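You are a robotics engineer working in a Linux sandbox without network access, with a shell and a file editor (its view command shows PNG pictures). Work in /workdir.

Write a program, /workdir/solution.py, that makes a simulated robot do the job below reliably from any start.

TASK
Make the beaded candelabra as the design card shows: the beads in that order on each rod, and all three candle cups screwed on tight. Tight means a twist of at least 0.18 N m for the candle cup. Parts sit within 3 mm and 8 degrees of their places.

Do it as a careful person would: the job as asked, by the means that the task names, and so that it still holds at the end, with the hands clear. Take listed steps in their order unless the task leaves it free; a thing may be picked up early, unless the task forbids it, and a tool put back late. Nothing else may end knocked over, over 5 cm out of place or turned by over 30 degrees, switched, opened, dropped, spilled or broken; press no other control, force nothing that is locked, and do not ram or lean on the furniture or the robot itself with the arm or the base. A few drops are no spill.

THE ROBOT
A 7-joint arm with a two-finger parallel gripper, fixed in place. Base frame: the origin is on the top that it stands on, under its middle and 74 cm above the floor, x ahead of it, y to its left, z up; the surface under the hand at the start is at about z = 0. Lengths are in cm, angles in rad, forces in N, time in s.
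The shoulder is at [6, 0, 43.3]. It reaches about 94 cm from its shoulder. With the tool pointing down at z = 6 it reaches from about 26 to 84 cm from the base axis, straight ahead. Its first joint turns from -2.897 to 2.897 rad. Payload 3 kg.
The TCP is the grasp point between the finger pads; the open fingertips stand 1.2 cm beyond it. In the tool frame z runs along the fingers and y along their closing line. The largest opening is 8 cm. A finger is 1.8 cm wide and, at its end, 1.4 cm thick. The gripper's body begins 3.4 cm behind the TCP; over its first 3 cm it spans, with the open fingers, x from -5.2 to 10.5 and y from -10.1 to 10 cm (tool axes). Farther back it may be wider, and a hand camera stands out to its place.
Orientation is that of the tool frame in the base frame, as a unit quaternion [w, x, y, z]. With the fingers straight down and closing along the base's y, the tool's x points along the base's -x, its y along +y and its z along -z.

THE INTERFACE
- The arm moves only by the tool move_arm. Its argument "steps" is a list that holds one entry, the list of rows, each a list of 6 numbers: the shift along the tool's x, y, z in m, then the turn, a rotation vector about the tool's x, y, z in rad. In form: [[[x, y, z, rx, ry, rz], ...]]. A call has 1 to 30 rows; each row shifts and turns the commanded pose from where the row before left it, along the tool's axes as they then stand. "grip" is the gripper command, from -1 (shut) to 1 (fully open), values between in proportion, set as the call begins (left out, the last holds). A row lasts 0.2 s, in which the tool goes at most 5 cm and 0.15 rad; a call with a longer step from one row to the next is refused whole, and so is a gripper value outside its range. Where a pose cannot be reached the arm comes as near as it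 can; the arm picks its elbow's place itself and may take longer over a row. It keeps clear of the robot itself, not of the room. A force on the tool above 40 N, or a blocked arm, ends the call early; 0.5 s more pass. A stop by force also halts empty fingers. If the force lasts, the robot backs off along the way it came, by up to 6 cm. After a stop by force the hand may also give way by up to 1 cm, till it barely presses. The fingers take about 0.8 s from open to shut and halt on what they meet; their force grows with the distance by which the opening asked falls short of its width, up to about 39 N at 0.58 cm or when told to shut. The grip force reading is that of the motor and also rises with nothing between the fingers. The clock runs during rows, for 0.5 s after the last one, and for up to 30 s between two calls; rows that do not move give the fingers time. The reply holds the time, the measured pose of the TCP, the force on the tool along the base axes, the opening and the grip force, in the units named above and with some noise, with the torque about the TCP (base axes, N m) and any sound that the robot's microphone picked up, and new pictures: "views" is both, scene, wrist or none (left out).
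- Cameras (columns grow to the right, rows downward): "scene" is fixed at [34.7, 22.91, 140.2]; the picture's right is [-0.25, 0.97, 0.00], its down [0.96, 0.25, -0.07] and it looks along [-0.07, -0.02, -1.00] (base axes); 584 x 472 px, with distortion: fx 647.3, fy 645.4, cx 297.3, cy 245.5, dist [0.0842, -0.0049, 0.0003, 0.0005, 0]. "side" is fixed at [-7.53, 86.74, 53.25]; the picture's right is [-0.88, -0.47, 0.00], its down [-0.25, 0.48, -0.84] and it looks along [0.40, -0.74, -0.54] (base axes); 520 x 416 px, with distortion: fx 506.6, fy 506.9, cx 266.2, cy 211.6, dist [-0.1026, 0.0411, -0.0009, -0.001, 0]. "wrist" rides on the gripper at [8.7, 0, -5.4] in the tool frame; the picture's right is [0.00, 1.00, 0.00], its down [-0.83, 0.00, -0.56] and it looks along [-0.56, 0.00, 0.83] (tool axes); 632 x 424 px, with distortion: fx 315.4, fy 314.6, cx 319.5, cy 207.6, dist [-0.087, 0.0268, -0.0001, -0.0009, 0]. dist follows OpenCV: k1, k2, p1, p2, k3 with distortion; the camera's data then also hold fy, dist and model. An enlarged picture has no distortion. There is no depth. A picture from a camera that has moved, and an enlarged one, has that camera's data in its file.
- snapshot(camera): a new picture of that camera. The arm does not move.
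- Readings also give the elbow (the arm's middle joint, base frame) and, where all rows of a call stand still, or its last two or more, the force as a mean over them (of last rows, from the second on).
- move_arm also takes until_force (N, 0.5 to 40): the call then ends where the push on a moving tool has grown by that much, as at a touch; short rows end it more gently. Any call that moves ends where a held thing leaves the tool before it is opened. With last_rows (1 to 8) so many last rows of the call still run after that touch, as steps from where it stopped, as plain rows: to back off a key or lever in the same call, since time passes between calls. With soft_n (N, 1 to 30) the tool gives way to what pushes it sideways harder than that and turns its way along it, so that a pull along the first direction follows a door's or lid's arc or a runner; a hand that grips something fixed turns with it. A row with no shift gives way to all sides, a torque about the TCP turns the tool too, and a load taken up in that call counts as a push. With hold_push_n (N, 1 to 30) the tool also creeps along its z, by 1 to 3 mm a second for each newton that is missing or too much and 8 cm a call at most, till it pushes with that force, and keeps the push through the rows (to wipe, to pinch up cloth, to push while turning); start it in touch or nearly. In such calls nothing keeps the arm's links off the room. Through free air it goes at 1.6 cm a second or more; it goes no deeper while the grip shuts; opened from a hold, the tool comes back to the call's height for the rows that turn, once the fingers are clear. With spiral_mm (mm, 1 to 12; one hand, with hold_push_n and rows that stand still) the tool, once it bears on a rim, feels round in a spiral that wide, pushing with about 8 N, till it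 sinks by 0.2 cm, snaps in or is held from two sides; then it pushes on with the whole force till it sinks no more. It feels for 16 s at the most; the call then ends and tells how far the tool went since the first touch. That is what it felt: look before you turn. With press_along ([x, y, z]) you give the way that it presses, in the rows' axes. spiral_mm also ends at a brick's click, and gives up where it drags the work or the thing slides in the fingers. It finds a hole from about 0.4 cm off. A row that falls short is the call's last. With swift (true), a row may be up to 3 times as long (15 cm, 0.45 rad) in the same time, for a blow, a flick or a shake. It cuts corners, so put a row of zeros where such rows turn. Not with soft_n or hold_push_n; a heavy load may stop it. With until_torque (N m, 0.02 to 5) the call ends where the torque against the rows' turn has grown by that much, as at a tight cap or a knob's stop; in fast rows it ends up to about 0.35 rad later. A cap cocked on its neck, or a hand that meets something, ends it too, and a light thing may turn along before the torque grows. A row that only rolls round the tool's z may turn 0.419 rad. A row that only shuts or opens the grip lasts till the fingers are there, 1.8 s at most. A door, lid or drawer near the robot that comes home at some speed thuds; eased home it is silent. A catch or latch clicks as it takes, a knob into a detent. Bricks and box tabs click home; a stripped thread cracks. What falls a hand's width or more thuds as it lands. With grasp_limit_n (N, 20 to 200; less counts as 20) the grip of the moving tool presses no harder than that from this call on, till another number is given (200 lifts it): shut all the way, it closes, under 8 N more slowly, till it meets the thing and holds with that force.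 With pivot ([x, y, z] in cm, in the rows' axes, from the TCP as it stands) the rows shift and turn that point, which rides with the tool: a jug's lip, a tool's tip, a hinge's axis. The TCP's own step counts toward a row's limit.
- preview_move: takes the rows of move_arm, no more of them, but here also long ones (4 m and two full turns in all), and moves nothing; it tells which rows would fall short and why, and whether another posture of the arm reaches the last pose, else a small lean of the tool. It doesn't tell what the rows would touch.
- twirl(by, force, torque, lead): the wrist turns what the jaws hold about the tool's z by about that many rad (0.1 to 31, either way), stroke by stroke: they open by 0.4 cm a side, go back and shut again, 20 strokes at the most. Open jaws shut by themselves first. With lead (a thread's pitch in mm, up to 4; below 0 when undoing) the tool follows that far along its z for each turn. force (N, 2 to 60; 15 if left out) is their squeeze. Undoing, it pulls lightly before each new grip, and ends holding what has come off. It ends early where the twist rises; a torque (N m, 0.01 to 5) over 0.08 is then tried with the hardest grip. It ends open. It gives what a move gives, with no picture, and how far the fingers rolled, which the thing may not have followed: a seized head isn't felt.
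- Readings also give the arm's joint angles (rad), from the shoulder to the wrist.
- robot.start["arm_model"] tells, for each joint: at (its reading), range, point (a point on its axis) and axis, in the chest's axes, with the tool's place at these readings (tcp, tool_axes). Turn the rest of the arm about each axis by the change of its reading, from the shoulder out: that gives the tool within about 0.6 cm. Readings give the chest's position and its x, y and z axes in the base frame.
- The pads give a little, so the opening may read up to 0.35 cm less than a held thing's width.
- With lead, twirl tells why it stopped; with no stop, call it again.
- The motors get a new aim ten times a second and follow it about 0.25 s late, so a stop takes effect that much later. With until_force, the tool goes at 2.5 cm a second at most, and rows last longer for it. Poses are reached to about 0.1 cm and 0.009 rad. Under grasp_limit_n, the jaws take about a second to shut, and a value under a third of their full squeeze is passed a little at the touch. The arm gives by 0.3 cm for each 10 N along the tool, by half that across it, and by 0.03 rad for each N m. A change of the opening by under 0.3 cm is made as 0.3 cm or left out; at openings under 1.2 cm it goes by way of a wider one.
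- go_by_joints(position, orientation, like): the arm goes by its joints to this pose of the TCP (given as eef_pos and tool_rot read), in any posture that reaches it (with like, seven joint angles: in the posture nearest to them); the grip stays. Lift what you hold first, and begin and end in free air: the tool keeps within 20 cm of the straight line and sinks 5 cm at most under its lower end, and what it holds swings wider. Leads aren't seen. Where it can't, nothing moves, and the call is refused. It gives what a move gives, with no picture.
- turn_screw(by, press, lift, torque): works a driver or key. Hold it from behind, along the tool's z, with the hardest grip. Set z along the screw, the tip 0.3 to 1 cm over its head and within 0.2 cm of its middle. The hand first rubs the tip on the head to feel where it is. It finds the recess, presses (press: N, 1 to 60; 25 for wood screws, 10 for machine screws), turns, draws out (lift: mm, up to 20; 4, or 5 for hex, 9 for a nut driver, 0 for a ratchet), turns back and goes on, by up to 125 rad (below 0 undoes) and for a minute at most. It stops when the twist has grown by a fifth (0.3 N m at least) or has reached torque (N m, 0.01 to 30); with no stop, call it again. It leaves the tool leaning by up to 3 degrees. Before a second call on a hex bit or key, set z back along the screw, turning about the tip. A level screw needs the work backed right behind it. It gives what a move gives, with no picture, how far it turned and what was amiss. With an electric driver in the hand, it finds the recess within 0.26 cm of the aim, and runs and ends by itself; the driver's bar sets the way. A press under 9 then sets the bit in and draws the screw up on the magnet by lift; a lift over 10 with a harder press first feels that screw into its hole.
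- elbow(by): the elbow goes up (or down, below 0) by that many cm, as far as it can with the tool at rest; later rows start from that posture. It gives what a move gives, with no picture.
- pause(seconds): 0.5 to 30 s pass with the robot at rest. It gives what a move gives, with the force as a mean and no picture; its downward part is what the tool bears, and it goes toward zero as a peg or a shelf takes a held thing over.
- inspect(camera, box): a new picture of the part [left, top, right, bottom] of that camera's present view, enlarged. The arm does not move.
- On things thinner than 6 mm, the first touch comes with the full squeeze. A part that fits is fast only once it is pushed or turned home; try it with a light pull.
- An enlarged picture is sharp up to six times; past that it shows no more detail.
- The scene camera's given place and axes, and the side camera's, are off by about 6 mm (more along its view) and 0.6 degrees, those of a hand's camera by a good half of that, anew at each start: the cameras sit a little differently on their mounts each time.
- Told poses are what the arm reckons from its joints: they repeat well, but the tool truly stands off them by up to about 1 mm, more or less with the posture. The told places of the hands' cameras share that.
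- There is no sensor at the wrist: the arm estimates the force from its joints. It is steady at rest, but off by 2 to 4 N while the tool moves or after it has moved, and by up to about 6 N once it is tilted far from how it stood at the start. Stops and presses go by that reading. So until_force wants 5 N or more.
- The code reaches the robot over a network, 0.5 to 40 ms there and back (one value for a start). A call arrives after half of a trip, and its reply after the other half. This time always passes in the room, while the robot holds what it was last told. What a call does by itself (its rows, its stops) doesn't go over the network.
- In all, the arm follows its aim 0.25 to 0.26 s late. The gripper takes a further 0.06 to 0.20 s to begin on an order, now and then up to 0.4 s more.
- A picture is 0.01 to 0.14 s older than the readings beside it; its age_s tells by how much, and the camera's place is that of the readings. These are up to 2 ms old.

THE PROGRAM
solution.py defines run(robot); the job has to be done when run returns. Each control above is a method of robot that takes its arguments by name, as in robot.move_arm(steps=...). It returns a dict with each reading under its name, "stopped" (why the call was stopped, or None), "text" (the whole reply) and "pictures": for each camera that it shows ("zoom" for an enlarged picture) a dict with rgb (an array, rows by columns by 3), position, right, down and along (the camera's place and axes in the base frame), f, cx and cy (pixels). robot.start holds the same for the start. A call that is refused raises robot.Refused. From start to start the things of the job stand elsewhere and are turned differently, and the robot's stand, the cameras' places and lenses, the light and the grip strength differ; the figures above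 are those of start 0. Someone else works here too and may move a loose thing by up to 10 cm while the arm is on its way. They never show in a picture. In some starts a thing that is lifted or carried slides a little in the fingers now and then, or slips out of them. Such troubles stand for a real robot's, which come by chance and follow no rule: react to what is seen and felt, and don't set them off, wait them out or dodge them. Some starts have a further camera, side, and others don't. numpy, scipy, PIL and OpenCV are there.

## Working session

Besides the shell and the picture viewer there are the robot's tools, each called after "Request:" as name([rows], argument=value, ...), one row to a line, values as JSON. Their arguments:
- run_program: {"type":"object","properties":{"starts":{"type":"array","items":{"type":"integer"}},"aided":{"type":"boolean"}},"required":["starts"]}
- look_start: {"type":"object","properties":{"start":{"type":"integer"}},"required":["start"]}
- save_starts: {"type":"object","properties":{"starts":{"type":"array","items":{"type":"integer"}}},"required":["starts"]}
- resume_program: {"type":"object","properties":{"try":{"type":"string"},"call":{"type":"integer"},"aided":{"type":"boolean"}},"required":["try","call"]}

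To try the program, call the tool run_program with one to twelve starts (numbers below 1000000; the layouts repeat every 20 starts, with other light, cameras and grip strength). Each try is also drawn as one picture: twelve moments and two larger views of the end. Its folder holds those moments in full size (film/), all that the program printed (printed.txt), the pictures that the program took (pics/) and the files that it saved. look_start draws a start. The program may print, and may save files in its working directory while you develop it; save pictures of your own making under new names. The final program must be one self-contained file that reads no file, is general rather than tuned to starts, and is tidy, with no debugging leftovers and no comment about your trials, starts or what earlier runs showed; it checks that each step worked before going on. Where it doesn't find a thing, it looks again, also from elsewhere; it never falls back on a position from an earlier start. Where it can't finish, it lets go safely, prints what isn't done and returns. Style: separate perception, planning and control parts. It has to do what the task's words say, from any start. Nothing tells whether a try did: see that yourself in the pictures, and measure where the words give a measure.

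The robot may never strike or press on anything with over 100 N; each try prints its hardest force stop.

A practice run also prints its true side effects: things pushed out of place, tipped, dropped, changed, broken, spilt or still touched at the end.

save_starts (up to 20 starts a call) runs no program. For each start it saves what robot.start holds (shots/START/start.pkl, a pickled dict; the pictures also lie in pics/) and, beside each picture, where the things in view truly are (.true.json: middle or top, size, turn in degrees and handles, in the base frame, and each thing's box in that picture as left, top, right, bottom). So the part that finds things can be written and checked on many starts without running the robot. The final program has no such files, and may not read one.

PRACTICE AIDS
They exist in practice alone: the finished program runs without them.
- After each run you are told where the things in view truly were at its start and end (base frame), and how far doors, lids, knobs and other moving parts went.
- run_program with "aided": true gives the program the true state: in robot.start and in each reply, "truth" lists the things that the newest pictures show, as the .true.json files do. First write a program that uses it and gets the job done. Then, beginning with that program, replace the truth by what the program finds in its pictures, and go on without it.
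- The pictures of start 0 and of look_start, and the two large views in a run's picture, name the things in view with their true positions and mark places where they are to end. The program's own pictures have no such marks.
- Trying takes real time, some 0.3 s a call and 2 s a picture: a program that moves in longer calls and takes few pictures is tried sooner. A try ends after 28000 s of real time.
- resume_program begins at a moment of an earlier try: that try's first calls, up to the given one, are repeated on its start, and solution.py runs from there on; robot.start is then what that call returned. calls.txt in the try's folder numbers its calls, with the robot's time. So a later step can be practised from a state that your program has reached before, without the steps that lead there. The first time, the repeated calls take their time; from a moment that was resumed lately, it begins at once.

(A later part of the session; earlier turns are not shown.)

View /workdir/runs/043_start1205/film.png

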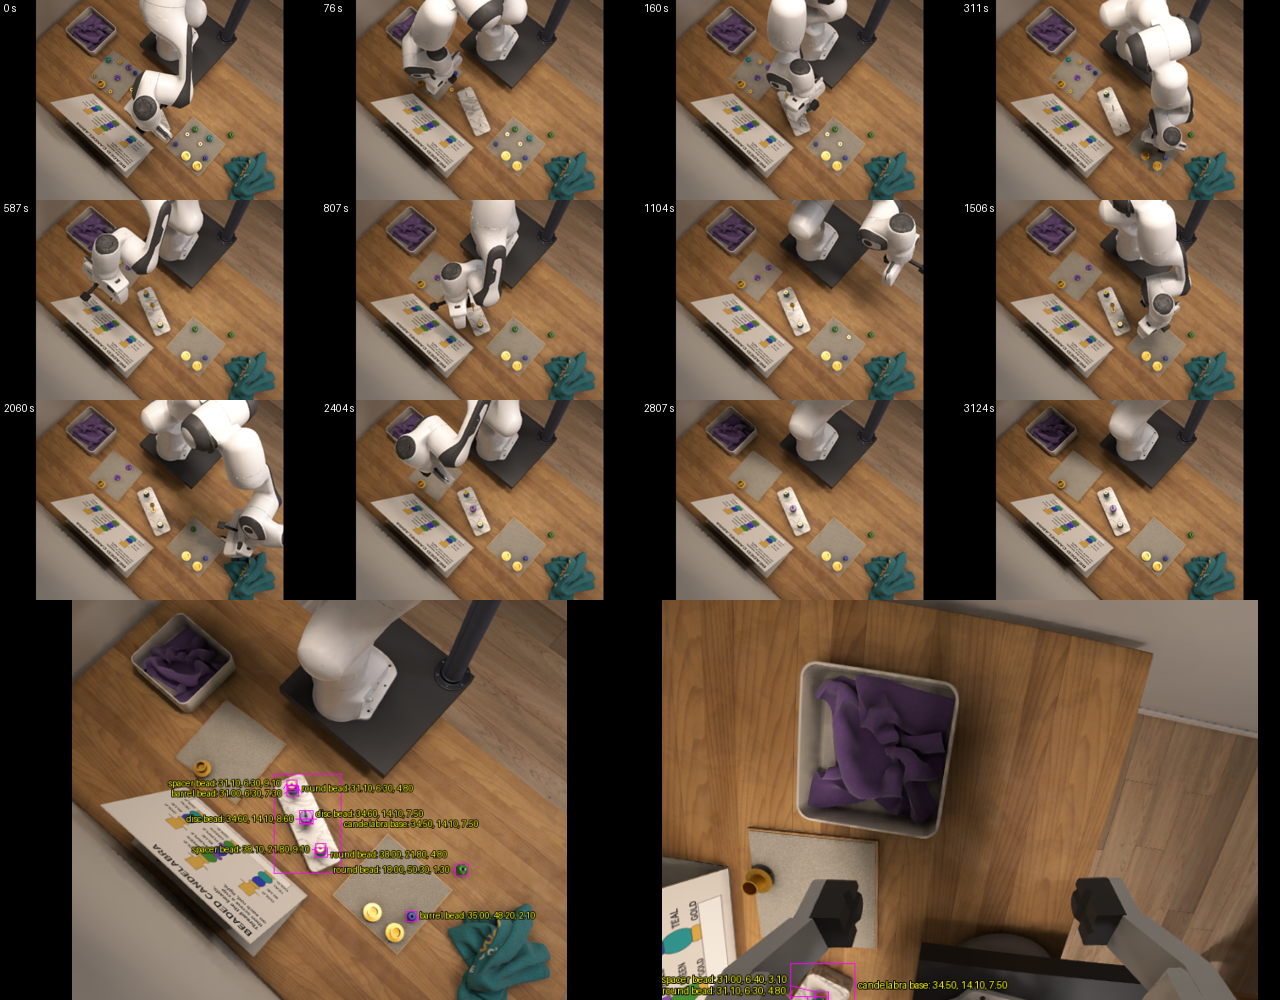

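```bash
cd /workdir; wc -l src/*.py; cat runs/043_start1205/printed.txt | head -80; ls runs/043_start1205/pics | wc -l
```

```text
    96 src/00_head.py
   134 src/10_facts.py
    82 src/20_views.py
   269 src/25_survey.py
   193 src/30_fit.py
    94 src/40_arm_model.py
   114 src/45_world.py
   426 src/50_plans.py
   188 src/60_arm.py
   530 src/70_job.py
  2126 total
Setback: the gold bead is not to be seen on the middle rod
Setback: the gold part cannot be lined up with the middle rod
Setback: the gold part cannot be lined up with the middle rod
Setback: the gold part cannot be lined up with the middle rod
Setback: the gold part cannot be lined up with the middle rod
Setback: the green part cannot be lined up with the middle rod
Setback: the green part cannot be lined up with the middle rod
Setback: the green part has left the fingers
Setback: the green part cannot be lined up with the middle rod
Setback: the green part cannot be lined up with the middle rod
Setback: the purple bead is not to be seen on the middle rod
Setback: the purple bead is not to be seen on the middle rod
Setback: the purple part is not where it was
Setback: the purple part is not where it was
Setback: the purple part is not where it was
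Setback: the purple part is not where it was
Setback: no purple part is to be seen
Setback: no purple part is to be seen
Setback: no purple part is to be seen
Setback: no purple part is to be seen
Setback: no purple part is to be seen
Setback: no purple part is to be seen
Setback: no purple part is to be seen
Setback: no purple part is to be seen
Not done: the cup of the first outer rod is not on; the middle rod lacks the beads purple, blue, purple, green, gold; the cup of the middle rod is not on; the cup of the second outer rod is not on
1460
```

```bash
cd /workdir; cat src/70_job.py
```

```text
ALL_AXES = spread_directions(500)
SURE_SPOT, SURE_PART, SURE_STACKED, SURE_ROD = 0.45, 0.8, 1.0, 0.2      # least scores at which a thing counts as seen
PROBES = 0.13 * np.array([[0, 0, 0], [1, 0, 0], [-1, 0, 0], [0, 1, 0], [0, -1, 0]])     # where to feel for a hole
SLIDE_ABOVE = {"gold": 9, "purple": 9, "blue": 40, "teal": 40, "green": 40}     # grasp costs; flat beads slide best
STIFF_TORQUE, LEAST_TORQUE, AIMED_TORQUE = 0.2, 0.3, 0.37       # in N m; 0.18 counts as tight
MOST_SETBACKS, MOST_STROKES = 24, 50


class Job:
    def __init__(self, robot):
        self.arm = Arm(robot)
        self.camera = Camera(self.arm)
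        self.world = self.hold = self.plan = None
        self.rods = [Rod(name, design, np.array([0, 0, tip]))
                     for name, design, tip in zip(("first outer", "middle", "second outer"), DESIGN, ROD_TIPS)]
        self.trouble = []       # places where a part was not found or not got
        self.refused = []       # plans that have failed; without joint angles where the pose itself was at fault
        self.unchecked = None   # a rod that may have got a part which has not been seen on it

    # ---------------------------------------------------------------- the order of work

    def work(self):
        """Beads first, then cups; the outer rods before the middle one, which is taller."""
        rods = [self.rods[i] for i in (0, 2, 1)]
        for _ in range(MOST_SETBACKS):
            try:
                self.let_go()
                self.survey()
                if self.unchecked:
                    self.count_top_part(self.unchecked)
                    self.unchecked = None
                for rod in rods:
                    while rod.beads < len(rod.design):
                        self.add_part(rod)
                for rod in rods:
                    if not rod.has_cup:
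                        self.add_part(rod)
                    if not rod.tight:
                        self.tighten(rod)
                return
            except MISHAPS as setback:
                print("Setback:", setback)
                self.give_up_plan()

    def left_to_do(self):
        for rod in self.rods:
            if rod.beads < len(rod.design):
                yield f"the {rod.name} rod lacks the beads {', '.join(rod.design[rod.beads:])}"
            if not rod.tight:
                yield f"the cup of the {rod.name} rod is not {'tight' if rod.has_cup else 'on'}"

    def let_go(self):
        """Puts down what is held and lifts the empty hand clear."""
        for _ in range(3):
            if self.arm.holding and self.hold:
                try:
                    self.set_down()
                except MISHAPS as setback:
                    print("Setback:", setback)
                    self.give_up_plan()
        if self.arm.shut:
            self.arm.open(self.arm.reading["finger_gap"] + 1)
        self.hold = None
        self.rise(ROD_TIPS[1] + 7)
        self.arm.move(self.arm.aim.raised_to(30))

    # ---------------------------------------------------------------- getting about

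    def check_hold(self):
        if self.hold and not self.arm.holding:
            kind, self.hold = self.hold.kind, None
            raise Setback(f"the {kind} part has left the fingers")

    def go(self, pose):
        """A straight move through free air, which feels its way where it is low."""
        low = min(pose.position[2], self.arm.aim.position[2]) < self.world.transit_height - 0.5
        arrived = self.arm.move(pose, 2.0, **({"until_force": BUMP_N} if low else {}))
        self.check_hold()
        if not arrived:
            raise Setback("the hand was stopped on its way: " + self.arm.reading["stopped"])

    def lift(self, height=0.0):
        """Goes straight up to the height of transit, feeling its way at first."""
        self.go(self.arm.aim.moved(2.5 * UP))
        self.arm.move(self.arm.aim.raised_to(max(height, self.world.transit_height)))
        self.check_hold()

    def sidestep(self, height):
        """Takes the wrist away from the shoulder, if it can to where the hand can rise to a height."""
        for top, pose in product((height, 0.0), sidesteps(self.world, self.arm.aim)):
            if self.arm.can_reach(pose, pose.raised_to(top)):
                self.arm.move(pose, until_force=BUMP_N)
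                return

    def rise(self, height):
        """Goes up to a height, and aside where the wrist is so near the shoulder that the joints may not turn."""
        arm = self.arm
        for _ in range(5):
            if arm.aim.position[2] < height - 0.5:
                arm.move(arm.aim.raised_to(height))
            risen = arm.aim.position[2] > height - 0.5
            if not risen or shoulder_room(arm.joints[None])[0] < 1.5:
                self.sidestep(height)
            if risen:
                return

    def travel(self, pose, joints):
        """Lifts the hand and takes it by the joints to a place above a pose. Tells whether it got there."""
        arm, height = self.arm, self.world.transit_height
        for _ in range(4):
            self.rise(height)
            self.check_hold()
            transit = plan_transit(self.world, arm.aim, arm.joints, pose, joints)
            if transit is None:
                break
            first, last, stops = transit
            height = first.position[2]
            if arm.aim.position[2] > height - 0.5:
                return arm.swing(last, stops)
        return False

    def come_to(self, plan, pose):
        """Brings the hand to a pose from which a plan's pose is in reach. Tells whether it could."""
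        arm, ready = self.arm, False
        if np.linalg.norm((pose.position - arm.aim.position)[:2]) < 10 and turn_between(pose.axes, arm.aim.axes) < 0.45:
            share, (shift, spin) = np.linspace(0, 1, 8)[1:, None], arm.aim.way_to(pose)
            rooms = path_clearance(self.world, arm.aim.position + share * shift, arm.aim.axes @ turn(share * spin))
            ready = rooms.min() > 0.3 and arm.can_reach(pose, plan.pose)
        ready = ready or self.travel(pose, plan.joints) and arm.can_reach(pose, plan.pose)
        self.check_hold()
        if ready:
            self.go(pose)
        return ready

    def approach(self, planner, station):
        """Plans and goes to the plan's station; plans anew where the arm cannot follow. Returns the pose planned."""
        for _ in range(8):
            self.plan = planner(self.arm.joints, self.refused)
            if self.plan is None:
                break
            if self.come_to(self.plan, station(self.plan.pose)):
                return self.plan.pose
            self.refused.append(self.plan)
        return None

    def give_up_plan(self):
        """Makes the planner shun the pose that it chose last."""
        if self.plan:
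            self.refused.append(Plan(self.plan.pose))

    def look_at(self, point, radius, kind):
        """An enlarged picture from where the hand is or, if the place is out of its view, from above."""
        if self.camera.box(point, radius) is None:
            self.approach(partial(plan_look, self.world, point), lambda pose: pose)
        return self.camera.zoom(point, radius, kind)

    # ---------------------------------------------------------------- finding things

    def survey(self):
        """Looks over the whole table and makes a new model of it."""
        self.arm.open(8)
        pictures = []
        for pose in survey_poses():
            joints = min(inverse_kinematics(pose), key=lambda q: abs(q[2]) + abs(q[4]))
            if self.world and not pictures and not self.travel(pose, joints):
                continue
            if self.arm.swing(pose, [joints]):
                pictures.append(self.camera.picture())
        if len(pictures) < 10:
            raise Setback("the arm could not look over the table")
        self.world = self.interpret(pictures)

    def interpret(self, pictures):
        camera = self.camera
        camera.palette = Palette([p["rgb"] for p in pictures])
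        camera.mount, points = calibrate(pictures, camera.palette)
        survey = Survey([View(p, camera.mount) for p in pictures], camera.palette)
        felts = find_slabs(survey, FELT_SIZE, MAT_TOP, 2)
        base, = find_slabs(survey, BASE_SIZE, BASE_TOP, 1, felts)
        if self.world and base.along @ self.world.base.along < 0:
            base.yaw += np.pi
        for rod, place in zip(self.rods, ROD_PLACES):
            rod.tip[:2] = base.centre + place * base.along
        card = find_card(points)
        parts = self.likely_parts(find_parts(survey, base, felts, card))
        mats = [replace(felt, size=MAT_SIZE) for felt in felts]
        return World(base, mats, card, map_clutter(survey, [base, *felts], parts, card), parts, self.rods)

    def troubles_at(self, part):
        return sum(np.linalg.norm((part.centre - place)[:2]) < 1.5 for place in self.trouble)

    def likely_parts(self, spots):
        """The clear spots, and as many doubtful ones as it takes to make up the numbers."""
        wanted = [kind for rod in self.rods for kind in rod.design[rod.beads:] + ("cup",) * (not rod.has_cup)]
        parts = []
        for spot in spots:
            lacking = sum(p.kind == spot.kind for p in parts) < wanted.count(spot.kind)
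            if spot.score > SURE_SPOT or lacking and not self.troubles_at(spot):
                parts.append(spot)
        return parts

    def examine(self, part, evidence):
        """Takes one more close picture of a part and finds its pose on the last two."""
        axes = ALL_AXES[:None if part.kind == "cup" else 250]
        for span in (0.4,) if evidence else (0.9, 2.0):
            latest = self.look_at(part.centre, SHAPES[part.kind].widest + span + 0.5, part.kind)
            fit = fit_part(part.kind, evidence[-1:] + [latest], part.centre, axes, span)
            if fit.score > SURE_PART:
                break
        else:
            raise Setback(f"the {part.kind} part is not where it was")
        evidence.append(latest)
        part.centre, part.axis = fit.centre, fit.axis if part.kind == "cup" else fit.axis * np.sign(fit.axis[2])
        upright = angle_between(part.axis, UP) < 0.12
        if upright:
            part.axis = UP
        (low, high), seen = self.world.resting_heights(part), part.centre[2]
        if seen < high + 0.35:
            height = (low if seen < (low + high) / 2 else high) if upright else np.clip(seen, low, high)
            part.centre = triangulate(fit.sightings, height)

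    def examine_hold(self):
        """Finds how the held part sits now."""
        hold, pose = self.hold, self.arm.pose
        centre, axis = pose.to_base(hold.centre), pose.axes @ hold.axis
        for span in (0.6, 1.6):
            evidence = [self.camera.zoom(centre, SHAPES[hold.kind].widest + span + 0.3, hold.kind)]
            self.check_hold()
            fit = fit_part(hold.kind, evidence, centre, ALL_AXES[angle_between(ALL_AXES, axis) < 1.6], span, axis)
            if fit.score > SURE_PART:
                self.hold = Hold.of(hold.kind, self.arm.pose, fit.centre_near(centre), fit.axis)
                return
        raise Setback(f"the {hold.kind} part cannot be made out between the fingers")

    def find_tip(self, rod, axes):
        """A rod's tip as sighted from two sides, or None if it does not stand out from there."""
        sightings = []
        for view, span in zip(ROD_VIEWS, (0.7, 0.35)):
            if sightings:
                self.go(Pose(rod.tip - axes @ view, axes))
            sighting, score = fit_rod(self.camera.zoom(rod.tip - 0.6 * UP, span + 1.1), rod, span)
            if score < SURE_ROD:
                return None
            sightings.append(sighting)
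            tip = triangulate(sightings, rod.tip[2], 1.0)
            rod.tip[:2] = tip[:2]
        return tip

    # ---------------------------------------------------------------- taking and leaving

    def fetch(self, rod):
        """Ends holding the rod's next part so that it can go on the rod."""
        kind = rod.top_part.kind
        parts = [p for p in self.world.parts if p.kind == kind]
        if not parts:
            raise Setback(f"no {kind} part is to be seen")
        part = min(parts, key=lambda p: 30 * self.troubles_at(p) + 60 * (p.score < SURE_SPOT)
                   + self.world.base.outside(p.centre[:2]))
        onward = onward_costs(self.world, rod, self.arm.joints, self.refused)
        for last_chance in (False, False, False, False, True):
            try:
                self.pick(part, onward)
            except Setback:
                self.trouble.append(part.centre)
                raise
            self.examine_hold()
            if self.hold.threadable:
                plan = plan_threading(self.world, rod, self.hold, self.arm.joints, self.refused)
                if plan and (last_chance or plan.cost < onward.min() + 6):
                    return
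            part = self.set_down()
        raise Setback(f"the {kind} part cannot be held so that it goes on the {rod.name} rod")

    def glance(self, part, onward):
        """Looks at a part from the height of transit. Returns the pictures taken."""
        world, evidence = self.world, []
        self.arm.open(grasp_opening(part.kind))
        self.approach(partial(plan_glance, world, part, onward), lambda pose: pose.drawn_back_to(world.transit_height))
        self.examine(part, evidence)
        return evidence

    def close_in(self, part, onward, evidence):
        """Looks at a part from close by and ends just above the grasp that it returns, if there is one."""
        def planner(now, refused):
            return plan_grasp(self.world, part, onward, now, refused, self.arm.aim)

        self.arm.open(grasp_opening(part.kind))
        for _ in range(4):
            if not self.approach(planner, lambda pose: pose.moved(4.5 * UP)):
                break
            self.examine(part, evidence)
            plan = planner(self.arm.joints, self.refused)
            if plan and turn_between(plan.pose.axes, self.arm.aim.axes) < 0.2:
                return plan.pose
        return None

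    def grip(self, part, grasp):
        """Sinks to a grasp and shuts the fingers. Tells whether they came up with the part."""
        arm, closing = self.arm, grasp.axes[:, 1]
        way = unit(UP - closing * closing[2])
        if not arm.creep(grasp, way, (3.2, 1.1, 0.0)):
            arm.move(arm.aim.moved(0.1 * way))
        hold = Hold.of(part.kind, arm.pose, part.centre, part.axis)
        if np.linalg.norm(arm.pose.position - grasp.position) < 0.5 and hold.centre[2] < FINGER_REACH - 0.12:
            arm.close()
            hold.centre[1] = 0
            arm.move(arm.aim.moved(1.5 * way), 0.5)
            if arm.holding:
                self.hold = hold
                self.world.parts.remove(part)
                self.lift()
                return True
            arm.open(grasp_opening(part.kind))
        self.give_up_plan()
        arm.move(arm.aim.moved(4 * way))
        return False

    def slide(self, part, worth):
        """Draws a bead under the fingertips to a better place, if that costs less than it is worth."""
        arm, world = self.arm, self.world.without(part)
        goals = slide_goals(world, part, arm.joints)

        def planner(now, refused):
            plan = plan_slide(world, part, goals, now, refused)
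            return plan if plan and plan.cost < worth else None

        touch = self.approach(planner, lambda pose: pose.moved(4 * UP))
        if touch is None:
            return False
        self.refused.append(Plan(touch, shift=self.plan.shift))
        arm.open(0)
        arm.creep(touch, UP, (1.5, 0.0))
        start = arm.pose.position
        arm.draw(self.plan.shift)
        place = part.centre + 0.83 * (arm.pose.position - start)       # the bead lags behind the fingers
        part.centre, part.axis = np.append(place[:2], world.floor(place) + SHAPES[part.kind].below), UP
        arm.move(arm.aim.moved(UP), 0.5)
        self.lift()
        return True

    def pick(self, part, onward):
        """Takes a part up. A bead that is hard to grip where it lies is first slid to a better place."""
        misses = slides = 0
        while misses < 3:
            evidence = self.glance(part, onward)
            plan = plan_grasp(self.world, part, onward, self.arm.joints, self.refused)
            cost = plan.cost if plan and misses < 2 else np.inf
            if cost > SLIDE_ABOVE.get(part.kind, np.inf) and slides < 2 and self.slide(part, cost - 2):
                slides += 1
                continue
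            grasp = self.close_in(part, onward, evidence)
            if grasp and self.grip(part, grasp):
                return
            misses += 1 if plan else 3
        raise Setback(f"the fingers do not get hold of the {part.kind} part")

    def set_down(self):
        """Puts the held part on a free spot and returns it as a loose part."""
        arm, hold = self.arm, self.hold
        place = self.approach(partial(plan_set_down, self.world, hold, arm.aim.position),
                              lambda pose: pose.moved(3 * UP))
        if place is None:
            raise Setback(f"there is no way to put the {hold.kind} part down")
        arm.creep(place, UP, (1.1, 0.0))
        self.check_hold()
        centre = arm.pose.to_base(hold.centre)
        part = Part(hold.kind, np.append(centre[:2], self.world.floor(centre) + SHAPES[hold.kind].below))
        self.release(hold.kind)
        self.world.parts.append(part)
        return part

    def release(self, kind, height=0.0):
        self.arm.open(grasp_opening(kind) + 0.3)
        self.hold = None
        self.lift(height)

    # ---------------------------------------------------------------- at the rods

    def line_up(self, rod):
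        """Measures the rod and the held part. Returns the pose with the hole on the tip, and the depth to go."""
        for _ in range(4):
            end = self.approach(partial(plan_threading, self.world, rod, self.hold),
                                lambda pose: Pose(rod.tip - pose.axes @ ROD_VIEWS[0], pose.axes))
            if end is None:
                raise Setback(f"there is no way to reach the {rod.name} rod")
            depth, tip = rod.tip[2] - end.to_base(self.hold.mouth)[2], self.find_tip(rod, end.axes)
            if tip is None:
                self.give_up_plan()
                continue
            self.examine_hold()
            if not self.hold.threadable:
                raise Setback(f"the {self.hold.kind} part has shifted in the fingers")
            if angle_between(end.axes @ self.hold.axis, UP) < 0.12:
                axes = turn_onto(end.axes @ self.hold.axis, UP) @ end.axes
                return Pose(tip - axes @ self.hold.mouth, axes), depth
        raise Setback(f"the {self.hold.kind} part cannot be lined up with the {rod.name} rod")

    def put_on_rod(self, rod):
        """Lowers the held part till the rod is so deep in its hole that it stays on."""
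        arm, enough = self.arm, 0.3 if self.hold.kind == "cup" else 0.5
        for _ in range(3):
            onto, depth = self.line_up(rod)
            for probe in PROBES @ onto.axes.T * [1, 1, 0]:
                self.go(onto.moved(probe + 2.5 * UP))
                arm.creep(onto.moved(probe), UP, (1.5, 0.5, -depth))
                self.check_hold()
                if onto.position[2] - arm.pose.position[2] > enough:
                    return
            self.go(arm.aim.moved(4 * UP))
            self.give_up_plan()
        raise Setback(f"the {self.hold.kind} part does not go on the {rod.name} rod")

    def see_top_part(self, rod):
        """The rod's next bead, or its cup, if it is seen upright in its place."""
        part = rod.top_part
        fit = fit_part(part.kind, [self.look_at(part.centre, SHAPES[part.kind].widest + 0.8, part.kind)],
                       part.centre, UP[None], 0.5)
        if fit.score > SURE_STACKED and abs(fit.centre[2] - part.centre[2]) < 0.7:
            return Part(part.kind, triangulate(fit.sightings, part.centre[2]), fit.score, fit.axis)
        return None

    def count_top_part(self, rod):
        part = self.see_top_part(rod)
        if part and part.kind == "cup":
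            rod.has_cup = True
        elif part:
            rod.beads += 1
        return bool(part)

    def add_part(self, rod):
        """Threads the rod's next bead or, after the last, starts its cup on the thread."""
        kind = rod.top_part.kind
        self.fetch(rod)
        self.unchecked = rod
        self.put_on_rod(rod)
        if kind == "cup":
            self.hold, self.unchecked, rod.has_cup = None, None, True
            rod.turned += self.arm.screw(HALF_STROKE, FAST_TURN / 2)
        self.release(kind, rod.tip[2] + 6)
        if kind != "cup" and not self.count_top_part(rod):
            raise Setback(f"the {kind} bead is not to be seen on the {rod.name} rod")
        self.unchecked = None
        self.refused = [plan for plan in self.refused if plan.joints is not None][-6:]

    # ---------------------------------------------------------------- screwing the cups on

    def reach_cup(self, rod):
        """Lowers the open fingers round the rod's cup. Returns the grip and the pose about which they turn."""
        arm = self.arm
        for grip in [grip for grip in rod.grips for _ in range(4)]:
            arm.open(grip.opening + 0.3)
            pose = self.approach(partial(plan_turning, self.world, rod, grip), lambda pose: pose.moved(4.5 * UP))
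            if pose is None:
                continue
            cup = self.see_top_part(rod)
            if cup is None:
                rod.has_cup, self.unchecked = False, rod
                raise Setback(f"the cup is not to be seen on the {rod.name} rod")
            rod.tip[:2] = cup.centre[:2]
            middle = Pose(cup.centre + grip.height * UP, pose.axes)
            if arm.can_reach(middle, *self.stroke(middle)) and arm.creep(middle, UP, (3.0, 0.0)):
                return grip, arm.aim
            self.refused.append(self.plan)
            self.lift()
        raise Setback(f"there is no room to turn the {rod.name} cup")

    @staticmethod
    def stroke(middle):
        return middle.spun(-HALF_STROKE), middle.spun(HALF_STROKE)

    def turn_cup(self, rod, grip, middle):
        """One stroke. With more than a light grip it measures the twist. Tells whether no force stopped it."""
        arm, (first, last) = self.arm, self.stroke(middle)
        arm.move(first, angle=FAST_TURN, until_force=BUMP_N)
        measured = grip.force > LIGHT_GRIP_N
        idle = most = arm.idle_twist() if measured else 0.0
        start, pull = arm.aim, -arm.pose.position
        free = arm.close(grip.force)
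        pull += arm.pose.position
        if not arm.holding:
            raise Setback(f"the {rod.name} cup is not between the fingers")
        if free and measured:
            most = arm.wring(turn_between(start.axes, last.axes), AIMED_TORQUE, idle)
        elif free:
            arm.screw(turn_between(start.axes, last.axes))
        free = not arm.reading["stopped"]
        rod.slippery |= free and grip is HARD_BY_SOCKET and arm.reading["gripper_force"] < SOCKET_GRIP_N
        rod.turned += turn_between(start.axes, arm.aim.axes)
        pull += arm.pose.position
        arm.open(grip.opening)
        if free:
            middle.position[:2] += 0.6 * (pull - arm.pose.position)[:2]     # the cup draws the hand onto its axis
        if most - idle > STIFF_TORQUE:
            rod.twist = most - max(idle, arm.idle_twist())      # the idle reading wanders
            rod.stiff_strokes += rod.twist > STIFF_TORQUE
            sure = rod.twist > LEAST_TORQUE and (grip is FIRM_BY_RIM or not rod.slippery)
            rod.tight = sure or rod.stiff_strokes > 6       # a weak grip slips short of the aim
        return free

    def tighten(self, rod):
        arm, middle = self.arm, None
        for _ in range(MOST_STROKES):
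            if middle is None:
                (grip, middle), posture, stops = self.reach_cup(rod), arm.joints, 0
            before = rod.grips
            stops += not self.turn_cup(rod, grip, middle)
            if rod.tight:
                print(f"The {rod.name} cup is tight at a twist of {rod.twist:.2f} N m.")
                self.lift(rod.tip[2] + 7)
                return
            if stops > 1:
                self.refused.append(self.plan)
            drifted = np.abs(arm.joints - posture)[:6].max() > 0.6
            if rod.grips != before:
                grip = rod.grips[0] if rod.grips[0].height == grip.height else None
            if grip is None or stops > 1 or drifted or not arm.can_reach(*self.stroke(middle)):
                self.go(arm.aim.moved(3.5 * UP))
                middle = None
        raise Setback(f"the {rod.name} cup does not get tight")


def run(robot):
    job = Job(robot)
    job.work()
    try:
        job.let_go()
    except MISHAPS as setback:
        print("Setback:", setback)
    undone = list(job.left_to_do())
    print("Not done: " + "; ".join(undone) if undone else "The candelabra is complete.")
```

```bash
cd /workdir; cat src/00_head.py src/10_facts.py src/20_views.py src/30_fit.py
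```

```text
"""Builds the beaded candelabra: threads the beads on the three rods and screws the cups on.

Lengths are in cm and angles in rad, in the base frame unless a name says otherwise.
The file has four parts: the facts of the job, perception, planning and control.
"""
from collections import namedtuple
from copy import copy
from dataclasses import dataclass, field, replace
from functools import lru_cache, partial
from itertools import product

import cv2
import numpy as np
from scipy.optimize import least_squares
from scipy.spatial.transform import Rotation

UP = np.array([0.0, 0.0, 1.0])


def unit(v):
    v = np.asarray(v, float)
    return v / np.maximum(np.linalg.norm(v, axis=-1, keepdims=True), 1e-9)


def turn(vector):
    return Rotation.from_rotvec(vector).as_matrix()


def turn_onto(a, b):
    """The smallest rotation that takes direction a to direction b."""
    return turn(unit(np.cross(a, b)) * angle_between(a, b))


def angle_between(a, b):
    return np.arccos(np.clip(np.sum(unit(a) * unit(b), -1), -1, 1))


def turn_between(axes, others):
    """The angle of the rotation from one frame to another."""
    return np.arccos(np.clip((np.sum(axes * others, (-1, -2)) - 1) / 2, -1, 1))


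def across(axis):
    """Two unit vectors at right angles to the axis and to each other."""
    first = unit(np.cross(axis, [0.377, 0.924, 0.061]))
    return first, np.cross(axis, first)


def spread_directions(count):
    """Unit vectors spread evenly over the sphere, the upper half first."""
    i = np.arange(count)
    z = 1 - 2 * i / (count - 1)
    r = np.sqrt(1 - z * z)
    return np.column_stack([r * np.cos(2.39996 * i), r * np.sin(2.39996 * i), z])


def ramp(value, low, high):
    return np.clip((value - low) / (high - low), 0, 1)


@dataclass
class Pose:
    """A place of the tool; the columns of `axes` are its x, y and z."""
    position: np.ndarray
    axes: np.ndarray

    def to_base(self, local):
        return self.position + np.asarray(local) @ self.axes.T

    def to_tool(self, points):
        return (points - self.position) @ self.axes

    def moved(self, shift):
        return Pose(self.position + shift, self.axes)

    def way_to(self, goal):
        """The shift, in base axes, and the turn, in its own axes, that lead to another pose."""
        return goal.position - self.position, Rotation.from_matrix(self.axes.T @ goal.axes).as_rotvec()

    def nearest_on_way(self, goal, pose):
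        """The pose on the straight way to a goal that lies nearest to the one given."""
        (shift, spin), (shifted, spun) = self.way_to(goal), self.way_to(pose)
        share = np.clip((shifted @ shift + 25 * spun @ spin) / (shift @ shift + 25 * spin @ spin + 1e-9), 0, 1)
        return Pose(self.position + share * shift, self.axes @ turn(share * spin))

    def raised_to(self, height):
        return self.moved(UP * max(height - self.position[2], 0))

    def drawn_back_to(self, height):
        return self.moved(self.axes[:, 2] * max(height - self.position[2], 0) / self.axes[2, 2])

    def spun(self, angle):
        """Turned about the upright, clockwise as seen from above."""
        return Pose(self.position, turn(-angle * UP) @ self.axes)


# ======================================================================================
# The job: its parts and their sizes
# ======================================================================================

@dataclass(frozen=True)
class Shape:
    """A turned part. Heights run along its axis from its middle, where it is gripped."""
    radius: float       # where it is gripped
    below: float        # from the middle to the lower end
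    above: float        # from the middle to the upper end
    outline: tuple      # (radius, height) points of its convex profile
    rings: tuple        # sharp circular edges: (radius, height, facing, weight)

    @property
    def widest(self):
        return max(r for r, _ in self.outline)

    @property
    def profile(self):
        """The outline with the rim of the lower end."""
        return np.array(self.outline + ((0.7, -self.below),))

    def depth(self, upness):
        """How far it reaches below its middle when its axis has this upward part."""
        upness = np.asarray(upness)[..., None]
        radii, heights = self.profile.T
        return np.max(radii * np.sqrt(np.maximum(1 - upness ** 2, 0)) - heights * upness, -1)


def bead_shape(radius, half, flat):
    h = np.linspace(-half, half, 25)
    r = np.sqrt(radius ** 2 - (radius ** 2 - flat ** 2) * (h / half) ** 2)
    edges = ((0.27, half - 0.08, 0.7), (0.37, half, 0.4), (flat, half, 0.5))
    rings = tuple((a, s * b, s, w) for s in (1, -1) for a, b, w in edges)
    return Shape(radius, half, half, tuple(zip(r, h)), rings)


ROUND = bead_shape(1.478, 1.25, 0.82)
SHAPES = {
    "gold": bead_shape(1.138, 0.45, 0.92),
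    "purple": bead_shape(1.583, 0.55, 1.09),
    "blue": bead_shape(1.187, 1.3, 0.79),
    "teal": ROUND,
    "green": ROUND,
    "cup": Shape(1.29, 2.3, 1.1, ((2.18, -1.2), (2.18, -1.1), (1.29, 1.1)),
                 ((2.18, -1.1, 1, 1.0), (1.29, 1.1, 1, 1.0), (1.09, 1.1, 1, 1.0))),
}

BASE_SIZE, BASE_TOP = (25.0, 8.4), 2.6
FELT_SIZE, MAT_SIZE, MAT_TOP = (20.4, 20.4), (21.0, 21.0), 0.8
ROD_PLACES, ROD_TIPS = (-8.5, 0.0, 8.5), (10.4, 15.1, 10.4)
ROD_RADIUS, DOME_RADIUS = 0.247, 0.23
CUP_LEAN = 0.65         # the tilt of a cup that rests on its foot and its pan
THREAD_END, THREAD_PITCH, CUP_TRAVEL = 1.45, 0.1, 0.4
FULL_TURN = 2 * np.pi * CUP_TRAVEL / THREAD_PITCH       # from the start of the thread till a cup meets the beads

LIGHT_GRIP_N, FIRM_GRIP_N, HARD_GRIP_N = 20, 28, 200
SOCKET_GRIP_N = 31      # the least squeeze that can twist a cup tight by its socket
Grip = namedtuple("Grip", "height opening force")       # on a cup: the TCP over its middle, the open gap, the squeeze
LIGHT_BY_SOCKET, HARD_BY_SOCKET = Grip(0.75, 3.5, LIGHT_GRIP_N), Grip(0.75, 3.5, HARD_GRIP_N)
FIRM_BY_RIM = Grip(-0.7, 5.3, FIRM_GRIP_N)

OUTER_BEADS = ("gold", "teal", "blue", "gold")
MIDDLE_BEADS = ("gold", "green", "purple", "blue", "purple", "green", "gold")
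DESIGN = (OUTER_BEADS, MIDDLE_BEADS, OUTER_BEADS)


@dataclass(eq=False)
class Part:
    kind: str
    centre: np.ndarray
    score: float = 1.0
    axis: np.ndarray = field(default_factory=UP.copy)      # taken as upright till it is seen from close by


@dataclass(eq=False)
class Rod:
    name: str
    design: tuple
    tip: np.ndarray
    beads: int = 0              # how many of its beads are on it
    has_cup: bool = False
    turned: float = 0.0         # how far its cup has been screwed on
    twist: float = 0.0          # the twist last measured on its cup, in N m
    stiff_strokes: int = 0      # how often the fingers have slipped on the cup under a twist
    slippery: bool = False      # whether the squeeze is too weak for the cup's socket
    tight: bool = False

    def seat(self, count):
        """The point of the rod's axis on top of so many beads."""
        return np.append(self.tip[:2], BASE_TOP + sum(2 * SHAPES[kind].above for kind in self.design[:count]))

    @property
    def bare(self):
        return self.tip[2] - self.seat(self.beads)[2]

    @property
    def grips(self):
        """The grips for the cup's next stroke, the best first. The rim gives leverage where the socket slips."""
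        if self.turned < FULL_TURN + 1:
            return (LIGHT_BY_SOCKET,)
        return (FIRM_BY_RIM, HARD_BY_SOCKET) if self.slippery or self.turned > FULL_TURN + 5 else (HARD_BY_SOCKET,)

    @property
    def top_part(self):
        """The next bead where it belongs or, when all are on, the cup where it is by now."""
        kind = (self.design + ("cup",))[self.beads]
        proud = max(CUP_TRAVEL - self.turned * THREAD_PITCH / (2 * np.pi), 0) if kind == "cup" else 0
        return Part(kind, self.seat(self.beads) + (SHAPES[kind].below + proud) * UP)


@dataclass
class Slab:
    """A flat rectangular thing on the table: the base or a mat."""
    centre: np.ndarray
    yaw: float
    size: tuple
    top: float
    score: float = 0.0

    @property
    def along(self):
        return np.array([np.cos(self.yaw), np.sin(self.yaw)])

    def outside(self, xy):
        """How far points lie outside the outline; negative inside."""
        d = xy - self.centre
        lengthwise, sideways = d @ self.along, d @ [-self.along[1], self.along[0]]
        return np.maximum(np.abs(lengthwise) - self.size[0] / 2, np.abs(sideways) - self.size[1] / 2)


STAND = Slab(np.array([-10.0, 4.2]), 0.0, (50.0, 35.4), 10.2)      # the plate that the arm stands on



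# ======================================================================================
# Perception
# ======================================================================================

class View:
    """A picture with the pose and lens of its camera."""

    def __init__(self, picture, mount=np.zeros(6)):
        u, _, v = np.linalg.svd(np.column_stack([picture[k] for k in ("right", "down", "along")]))
        self.origin = np.asarray(picture["position"], float) + u @ v @ mount[:3]
        self.axes = u @ v @ turn(mount[3:])
        self.focal = np.array([picture["f"], picture.get("fy", picture["f"])], float)
        self.centre = np.array([picture["cx"], picture["cy"]], float)
        self.dist = np.asarray(picture.get("dist", np.zeros(5)), float)
        self.rgb = np.ascontiguousarray(picture["rgb"])

    def depth(self, points):
        return (points - self.origin) @ self.axes[:, 2]

    def project(self, points):
        local = (points - self.origin) @ self.axes
        flat = local[..., :2] / np.maximum(local[..., 2:], 0.5)
        if self.dist.any():
            r2 = np.sum(flat * flat, -1, keepdims=True)
            x, y = flat[..., :1], flat[..., 1:]
            k1, k2, p1, p2 = self.dist[:4]
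            flat = flat * (1 + k1 * r2 + k2 * r2 * r2) + np.concatenate(
                [2 * p1 * x * y + p2 * (r2 + 2 * x * x), p1 * (r2 + 2 * y * y) + 2 * p2 * x * y], -1)
        return flat * self.focal + self.centre

    def local_rays(self, pixels):
        flat = (np.asarray(pixels, float).reshape(-1, 1, 2) - self.centre) / self.focal
        flat = cv2.undistortPointsIter(flat, np.eye(3), self.dist, None, None, (3, 20, 1e-7))[:, 0]
        return np.column_stack([flat, np.ones(len(flat))])

    def rays(self, pixels):
        return unit(self.local_rays(pixels) @ self.axes.T)


def sample(image, pixels, smooth=True):
    """The image's values at the pixels, zero outside."""
    flat = np.asarray(pixels, np.float32).reshape(-1, 2)
    rows = np.zeros((-(-len(flat) // 1024) * 1024, 2), np.float32)
    rows[:len(flat)] = flat
    values = cv2.remap(image, rows.reshape(-1, 1024, 2), None,
                       cv2.INTER_LINEAR if smooth else cv2.INTER_NEAREST)
    return values.reshape(len(rows), -1)[:len(flat)].reshape(pixels.shape[:-1] + image.shape[2:])


def chroma(rgb):
    """Logarithms of red over green and of green over blue, which shading leaves alone."""
    log = np.log(cv2.GaussianBlur(rgb.astype(np.float32), (0, 0), 0.7) + 4)
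    return log[..., 0] - log[..., 1], log[..., 1] - log[..., 2]


class Palette:
    """Tells the colours apart, with the camera's colour cast taken from the table top."""

    def __init__(self, images):
        rg, gb = np.concatenate([np.reshape(chroma(im[::3, ::3]), (2, -1)) for im in images], 1)
        wood = (rg > 0.18) & (rg < 0.5) & (gb > 0.3) & (gb < 0.8)
        self.cast = np.median(rg[wood]) - 0.32, np.median(gb[wood]) - 0.47

    def classes(self, rgb):
        """For each colour, how surely each pixel has it, from 0 to 1."""
        rg, gb = chroma(rgb)
        rg, gb = rg - 0.7 * self.cast[0], gb - 0.7 * self.cast[1]
        yellow = gb - 1.4 * rg
        gold = ramp(yellow, 0.14, 0.28) * ramp(rg, -0.16, -0.08)
        return {
            "gold": gold,
            "cup": gold,
            "green": ramp(-rg, 0.08, 0.2) * ramp(gb + 0.35 * rg, 0.0, 0.15),
            "teal": ramp(-rg, 0.12, 0.25) * ramp(-gb - 0.35 * rg, -0.1, 0.05) * ramp(gb, -0.28, -0.15),
            "blue": ramp(-gb, 0.2, 0.35) * ramp(-rg - 0.12 * gb, -0.05, 0.05),
            "purple": ramp(-gb, 0.08, 0.2) * ramp(rg + 0.2 * gb, 0.0, 0.1),
            "wood": ramp(rg, 0.2, 0.25) * ramp(gb, 0.27, 0.33) * ramp(-yellow, -0.28, -0.14),
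            "grey": ramp(-np.hypot(rg - 0.1, gb - 0.11), -0.24, -0.15),
        }


class Evidence:
    """The edges in one enlarged picture and, for a part, where its colour is."""

    def __init__(self, view, near, colour=None):
        self.view = view
        self.scale = view.focal[0] / view.depth(near)
        log = cv2.GaussianBlur(np.log(view.rgb.astype(np.float32) + 6), (0, 0), 1.3)
        dx, dy = (cv2.Sobel(log, -1, *order) / 8 for order in ((1, 0), (0, 1)))
        a, b = np.sum(dx * dx - dy * dy, -1), np.sum(2 * dx * dy, -1)
        energy = np.hypot(a, b) + 1e-12
        strength, way = np.sqrt(energy), np.arctan2(b, a) / 2
        grid = np.dstack(np.meshgrid(np.arange(a.shape[1]), np.arange(a.shape[0])))
        step = np.dstack([np.cos(way), np.sin(way)])
        crest = (strength >= sample(strength, grid + step)) & (strength > sample(strength, grid - step))
        weight = crest * energy / (energy + (3 * np.median(strength) + 0.003) ** 2)
        self.edges = np.dstack([weight * a / energy, weight * b / energy]).astype(np.float32)
        self.colour = np.zeros(a.shape, np.float32) if colour is None else colour.astype(np.float32)
        self.levels = {}

    def level(self, blur):
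        """Edge directions and colour, smoothed over `blur` cm."""
        if blur not in self.levels:
            sigma = max(blur * self.scale, 1.0)
            edges = cv2.GaussianBlur(self.edges, (0, 0), sigma) * sigma * 2.4
            edges /= np.maximum(np.linalg.norm(edges, axis=-1, keepdims=True), 1)
            self.levels[blur] = edges, cv2.GaussianBlur(self.colour, (0, 0), sigma)
        return self.levels[blur]

    def lines(self, points, tangents):
        """Short lines in space as pixels with normals."""
        pixels = self.view.project(points)
        along = unit(self.view.project(points + 0.01 * tangents) - pixels)
        return pixels.astype(np.float32), np.stack([along[..., 1], -along[..., 0]], -1).astype(np.float32)

    def part_contours(self, shape, centres, axes, count=64):
        """Pixels, normals and weights of a part's outline and rings, and the outline's length."""
        eye = self.view.origin - centres
        reach = np.linalg.norm(eye, axis=-1, keepdims=True)
        sight, axis = (eye / reach)[:, None], axes[:, None]
        phase = (np.arange(count) + 0.5) * 2 * np.pi / count
        cos, sin = np.cos(phase)[:, None], np.sin(phase)[:, None]
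        first = unit(np.cross(self.view.axes[:, 1], sight))
        outward = cos * first + sin * np.cross(sight, first)
        normal = unit(outward + sight * shape.radius / reach[:, None])
        lean = np.sum(normal * axis, -1, keepdims=True)
        profile = np.array(shape.outline)
        table = np.linspace(-1, 1, 201)
        touch = profile[np.argmax(np.sqrt(1 - table ** 2)[:, None] * profile[:, 0]
                                  + table[:, None] * profile[:, 1], 1)]
        touch = touch[np.rint(lean[..., 0] * 100 + 100).astype(int)]
        points = [centres[:, None] + touch[..., :1] * unit(normal - lean * axis) + touch[..., 1:] * axis]
        tangents = [np.cross(sight, outward)]
        weights = [np.full(lean.shape[:2], 1.0 / count)]
        first, second = across(axis)
        radial = cos[::2] * first + sin[::2] * second
        for radius, height, facing, weight in shape.rings:
            middle = centres[:, None] + height * axis
            seen = facing * np.sum(unit(self.view.origin - middle) * axis, -1)
            points.append(middle + radius * radial)
            tangents.append(np.cross(axis, radial))
            weights.append(np.repeat(ramp(seen, 0.1, 0.3) * weight * 2 / count, radial.shape[1], 1))
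        pixels, normals = self.lines(np.concatenate(points, 1), np.concatenate(tangents, 1))
        normals[:, :count] *= np.sign(np.sum(
            normals[:, :count] * (pixels[:, :count] - pixels[:, :count].mean(1, keepdims=True)), -1))[..., None]
        return pixels, normals, np.concatenate(weights, 1), count

    def rod_contours(self, tips, bare):
        """The same for the end of a rod: its dome, its sides and both edges of its thread."""
        sight = unit(self.view.origin - tips[0])
        side = unit(np.cross(UP, sight))
        toward, arc = np.cross(side, UP), np.linspace(0.15, np.pi - 0.15, 16)[:, None]
        drops = np.linspace(DOME_RADIUS, min(bare, 2.4), 14)[:, None]
        pieces = [(s * ROD_RADIUS * side - drops * UP, UP + 0 * drops, 0.3) for s in (1, -1)]
        for bulge, radius, drop, weight in ((np.cross(sight, side), DOME_RADIUS, DOME_RADIUS, 0.4),
                                            (toward, DOME_RADIUS, DOME_RADIUS, 0.2),
                                            (toward, ROD_RADIUS, THREAD_END, 0.25 * (bare > 1.6))):
            pieces.append((radius * (np.cos(arc) * side + np.sin(arc) * bulge) - drop * UP,
                           np.cos(arc) * bulge - np.sin(arc) * side, weight))
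        points, tangents = (np.concatenate([piece[i] for piece in pieces]) for i in (0, 1))
        weights = np.concatenate([np.full(len(p), weight / len(p)) for p, _, weight in pieces])
        return *self.lines(tips[:, None] + points, tangents), weights / weights.sum(), 0

    def match(self, pixels, normals, weights, outline, blur):
        """How well contours lie on edges, and how well the outline encloses the colour."""
        edges, colour = self.level(blur)
        nx, ny = normals[..., 0], normals[..., 1]
        found = sample(edges, pixels)
        score = np.sum(weights * (found[..., 0] * (nx * nx - ny * ny) + found[..., 1] * 2 * nx * ny - 0.15), -1)
        if outline:
            rim, step = pixels[..., :outline, :], normals[..., :outline, :] * np.float32((0.05 + blur) * self.scale)
            score += 0.6 * np.mean(sample(colour, rim - step) - sample(colour, rim + step), -1)
        return score

    def search(self, contours, guess, span, blur):
        """For each set of contours its best match over sideways shifts, and the shifted place."""
        steps = np.arange(-span, span + 0.01, 1.25 * blur)
        shifts = np.dstack(np.meshgrid(steps, steps)).reshape(-1, 2)
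        scores = np.array([self.match(contours[0] + np.float32(s * self.scale), *contours[1:], blur) for s in shifts])
        return scores.max(0), guess + shifts[scores.argmax(0)] @ self.view.axes[:, :2].T


def climb(score, start, spread, stages):
    """Improves a guess by ever closer random samples. Returns it with its score."""
    rng = np.random.default_rng(0)
    for blur, rounds in stages:
        for size in np.geomspace(1.0, 0.3, rounds) * blur:
            samples = start + rng.normal(0, size, (90, len(spread))) @ spread
            samples[0] = start
            scores = score(samples, blur)
            start = samples[np.argsort(-scores)[:6]].mean(0)
    return start, scores.max()


def refine_part(shape, evidence, pose, stages):
    """Improves a part's middle and axis, given as six numbers, on one picture."""
    def score(samples, blur):
        return evidence.match(*evidence.part_contours(shape, samples[:, :3], unit(samples[:, 3:])), blur)

    sight, spread = unit(evidence.view.origin - pose[:3]), np.eye(6)
    spread[:3, :3] = 0.6 * np.eye(3) + 1.3 * np.outer(sight, sight)
    return climb(score, np.append(pose[:3], unit(pose[3:])), spread, stages)


def triangulate(sightings, height=None, depth_error=0.015):
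    """The point that suits pairs of camera place and seen point, and a known height."""
    normal, target = np.zeros((3, 3)), np.zeros(3)
    if height is not None:
        normal, target = np.outer(UP, UP) / 0.06 ** 2, UP * height / 0.06 ** 2
    for origin, point in sightings:
        along = np.outer(unit(point - origin), unit(point - origin))
        weight = ((np.eye(3) - along) / 0.002 ** 2 + along / depth_error ** 2) / np.sum((point - origin) ** 2)
        normal, target = normal + weight, target + weight @ point
    return np.linalg.solve(normal, target)


def axis_gap(kind, a, b):
    """The angle between two axes; a bead is the same either way up."""
    angle = angle_between(a, b)
    return angle if kind == "cup" else np.minimum(angle, np.pi - angle)


@dataclass
class Fit:
    """A part as the pictures show it."""
    sightings: list
    axis: np.ndarray
    score: float

    @property
    def centre(self):
        return triangulate(self.sightings)

    def centre_near(self, expected):
        """The middle, with its distance from the camera taken from an expected place if the picture agrees."""
        origin, point = self.sightings[-1]
        sight = unit(point - origin)
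        further = (expected - point) @ sight
        agrees = abs(further) < 0.4 and np.linalg.norm(expected - point - further * sight) < 0.2
        return point + 0.75 * further * sight * agrees


def fit_part(kind, evidence, guess, axes, span, likely=None):
    """Finds a part near a guess, with its axis near one of those given; in doubt, near the likely one."""
    def doubt(axis):
        return 0.0 if likely is None else 0.35 * np.minimum(axis_gap(kind, axis, likely), 0.6)

    shape, found = SHAPES[kind], []
    scores, places = zip(*(e.search(e.part_contours(shape, np.tile(guess, (len(axes), 1)), axes, 32), guess, span, 0.08)
                           for e in evidence))
    scores = np.mean(scores, 0) - doubt(axes)
    while len(found) < 4 and scores.max() > -1:
        best = np.argmax(scores)
        poses, matches = zip(*(refine_part(shape, e, np.append(p[best], axes[best]), ((0.08, 4), (0.035, 4)))
                               for e, p in zip(evidence, places)))
        axis = unit(np.sum(poses, 0)[3:])
        found.append((np.mean(matches) - max(angle_between(p[3:], axis) for p in poses), axis, poses))
        scores[axis_gap(kind, axes, axes[best]) < 0.35] = -1
    score, _, poses = max(found, key=lambda f: f[0] - doubt(f[1]))
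    poses = [refine_part(shape, e, p, ((0.035, 3), (0.015, 6)))[0] for e, p in zip(evidence, poses)]
    axis = unit(sum(unit(p[3:]) * e.scale for e, p in zip(evidence, poses)))
    return Fit([(e.view.origin, p[:3]) for e, p in zip(evidence, poses)], axis, score)


def fit_rod(evidence, rod, span):
    """A sighting of a rod's tip near where it is thought to be, with its score."""
    def score(tips, blur):
        return evidence.match(*evidence.rod_contours(tips, rod.bare), blur)

    _, places = evidence.search(evidence.rod_contours(rod.tip[None], rod.bare), rod.tip, span, 0.035)
    tip, match = climb(score, places[0], evidence.view.axes[:, :2].T, ((0.035, 2), (0.015, 4)))
    return (evidence.view.origin, tip), match
```

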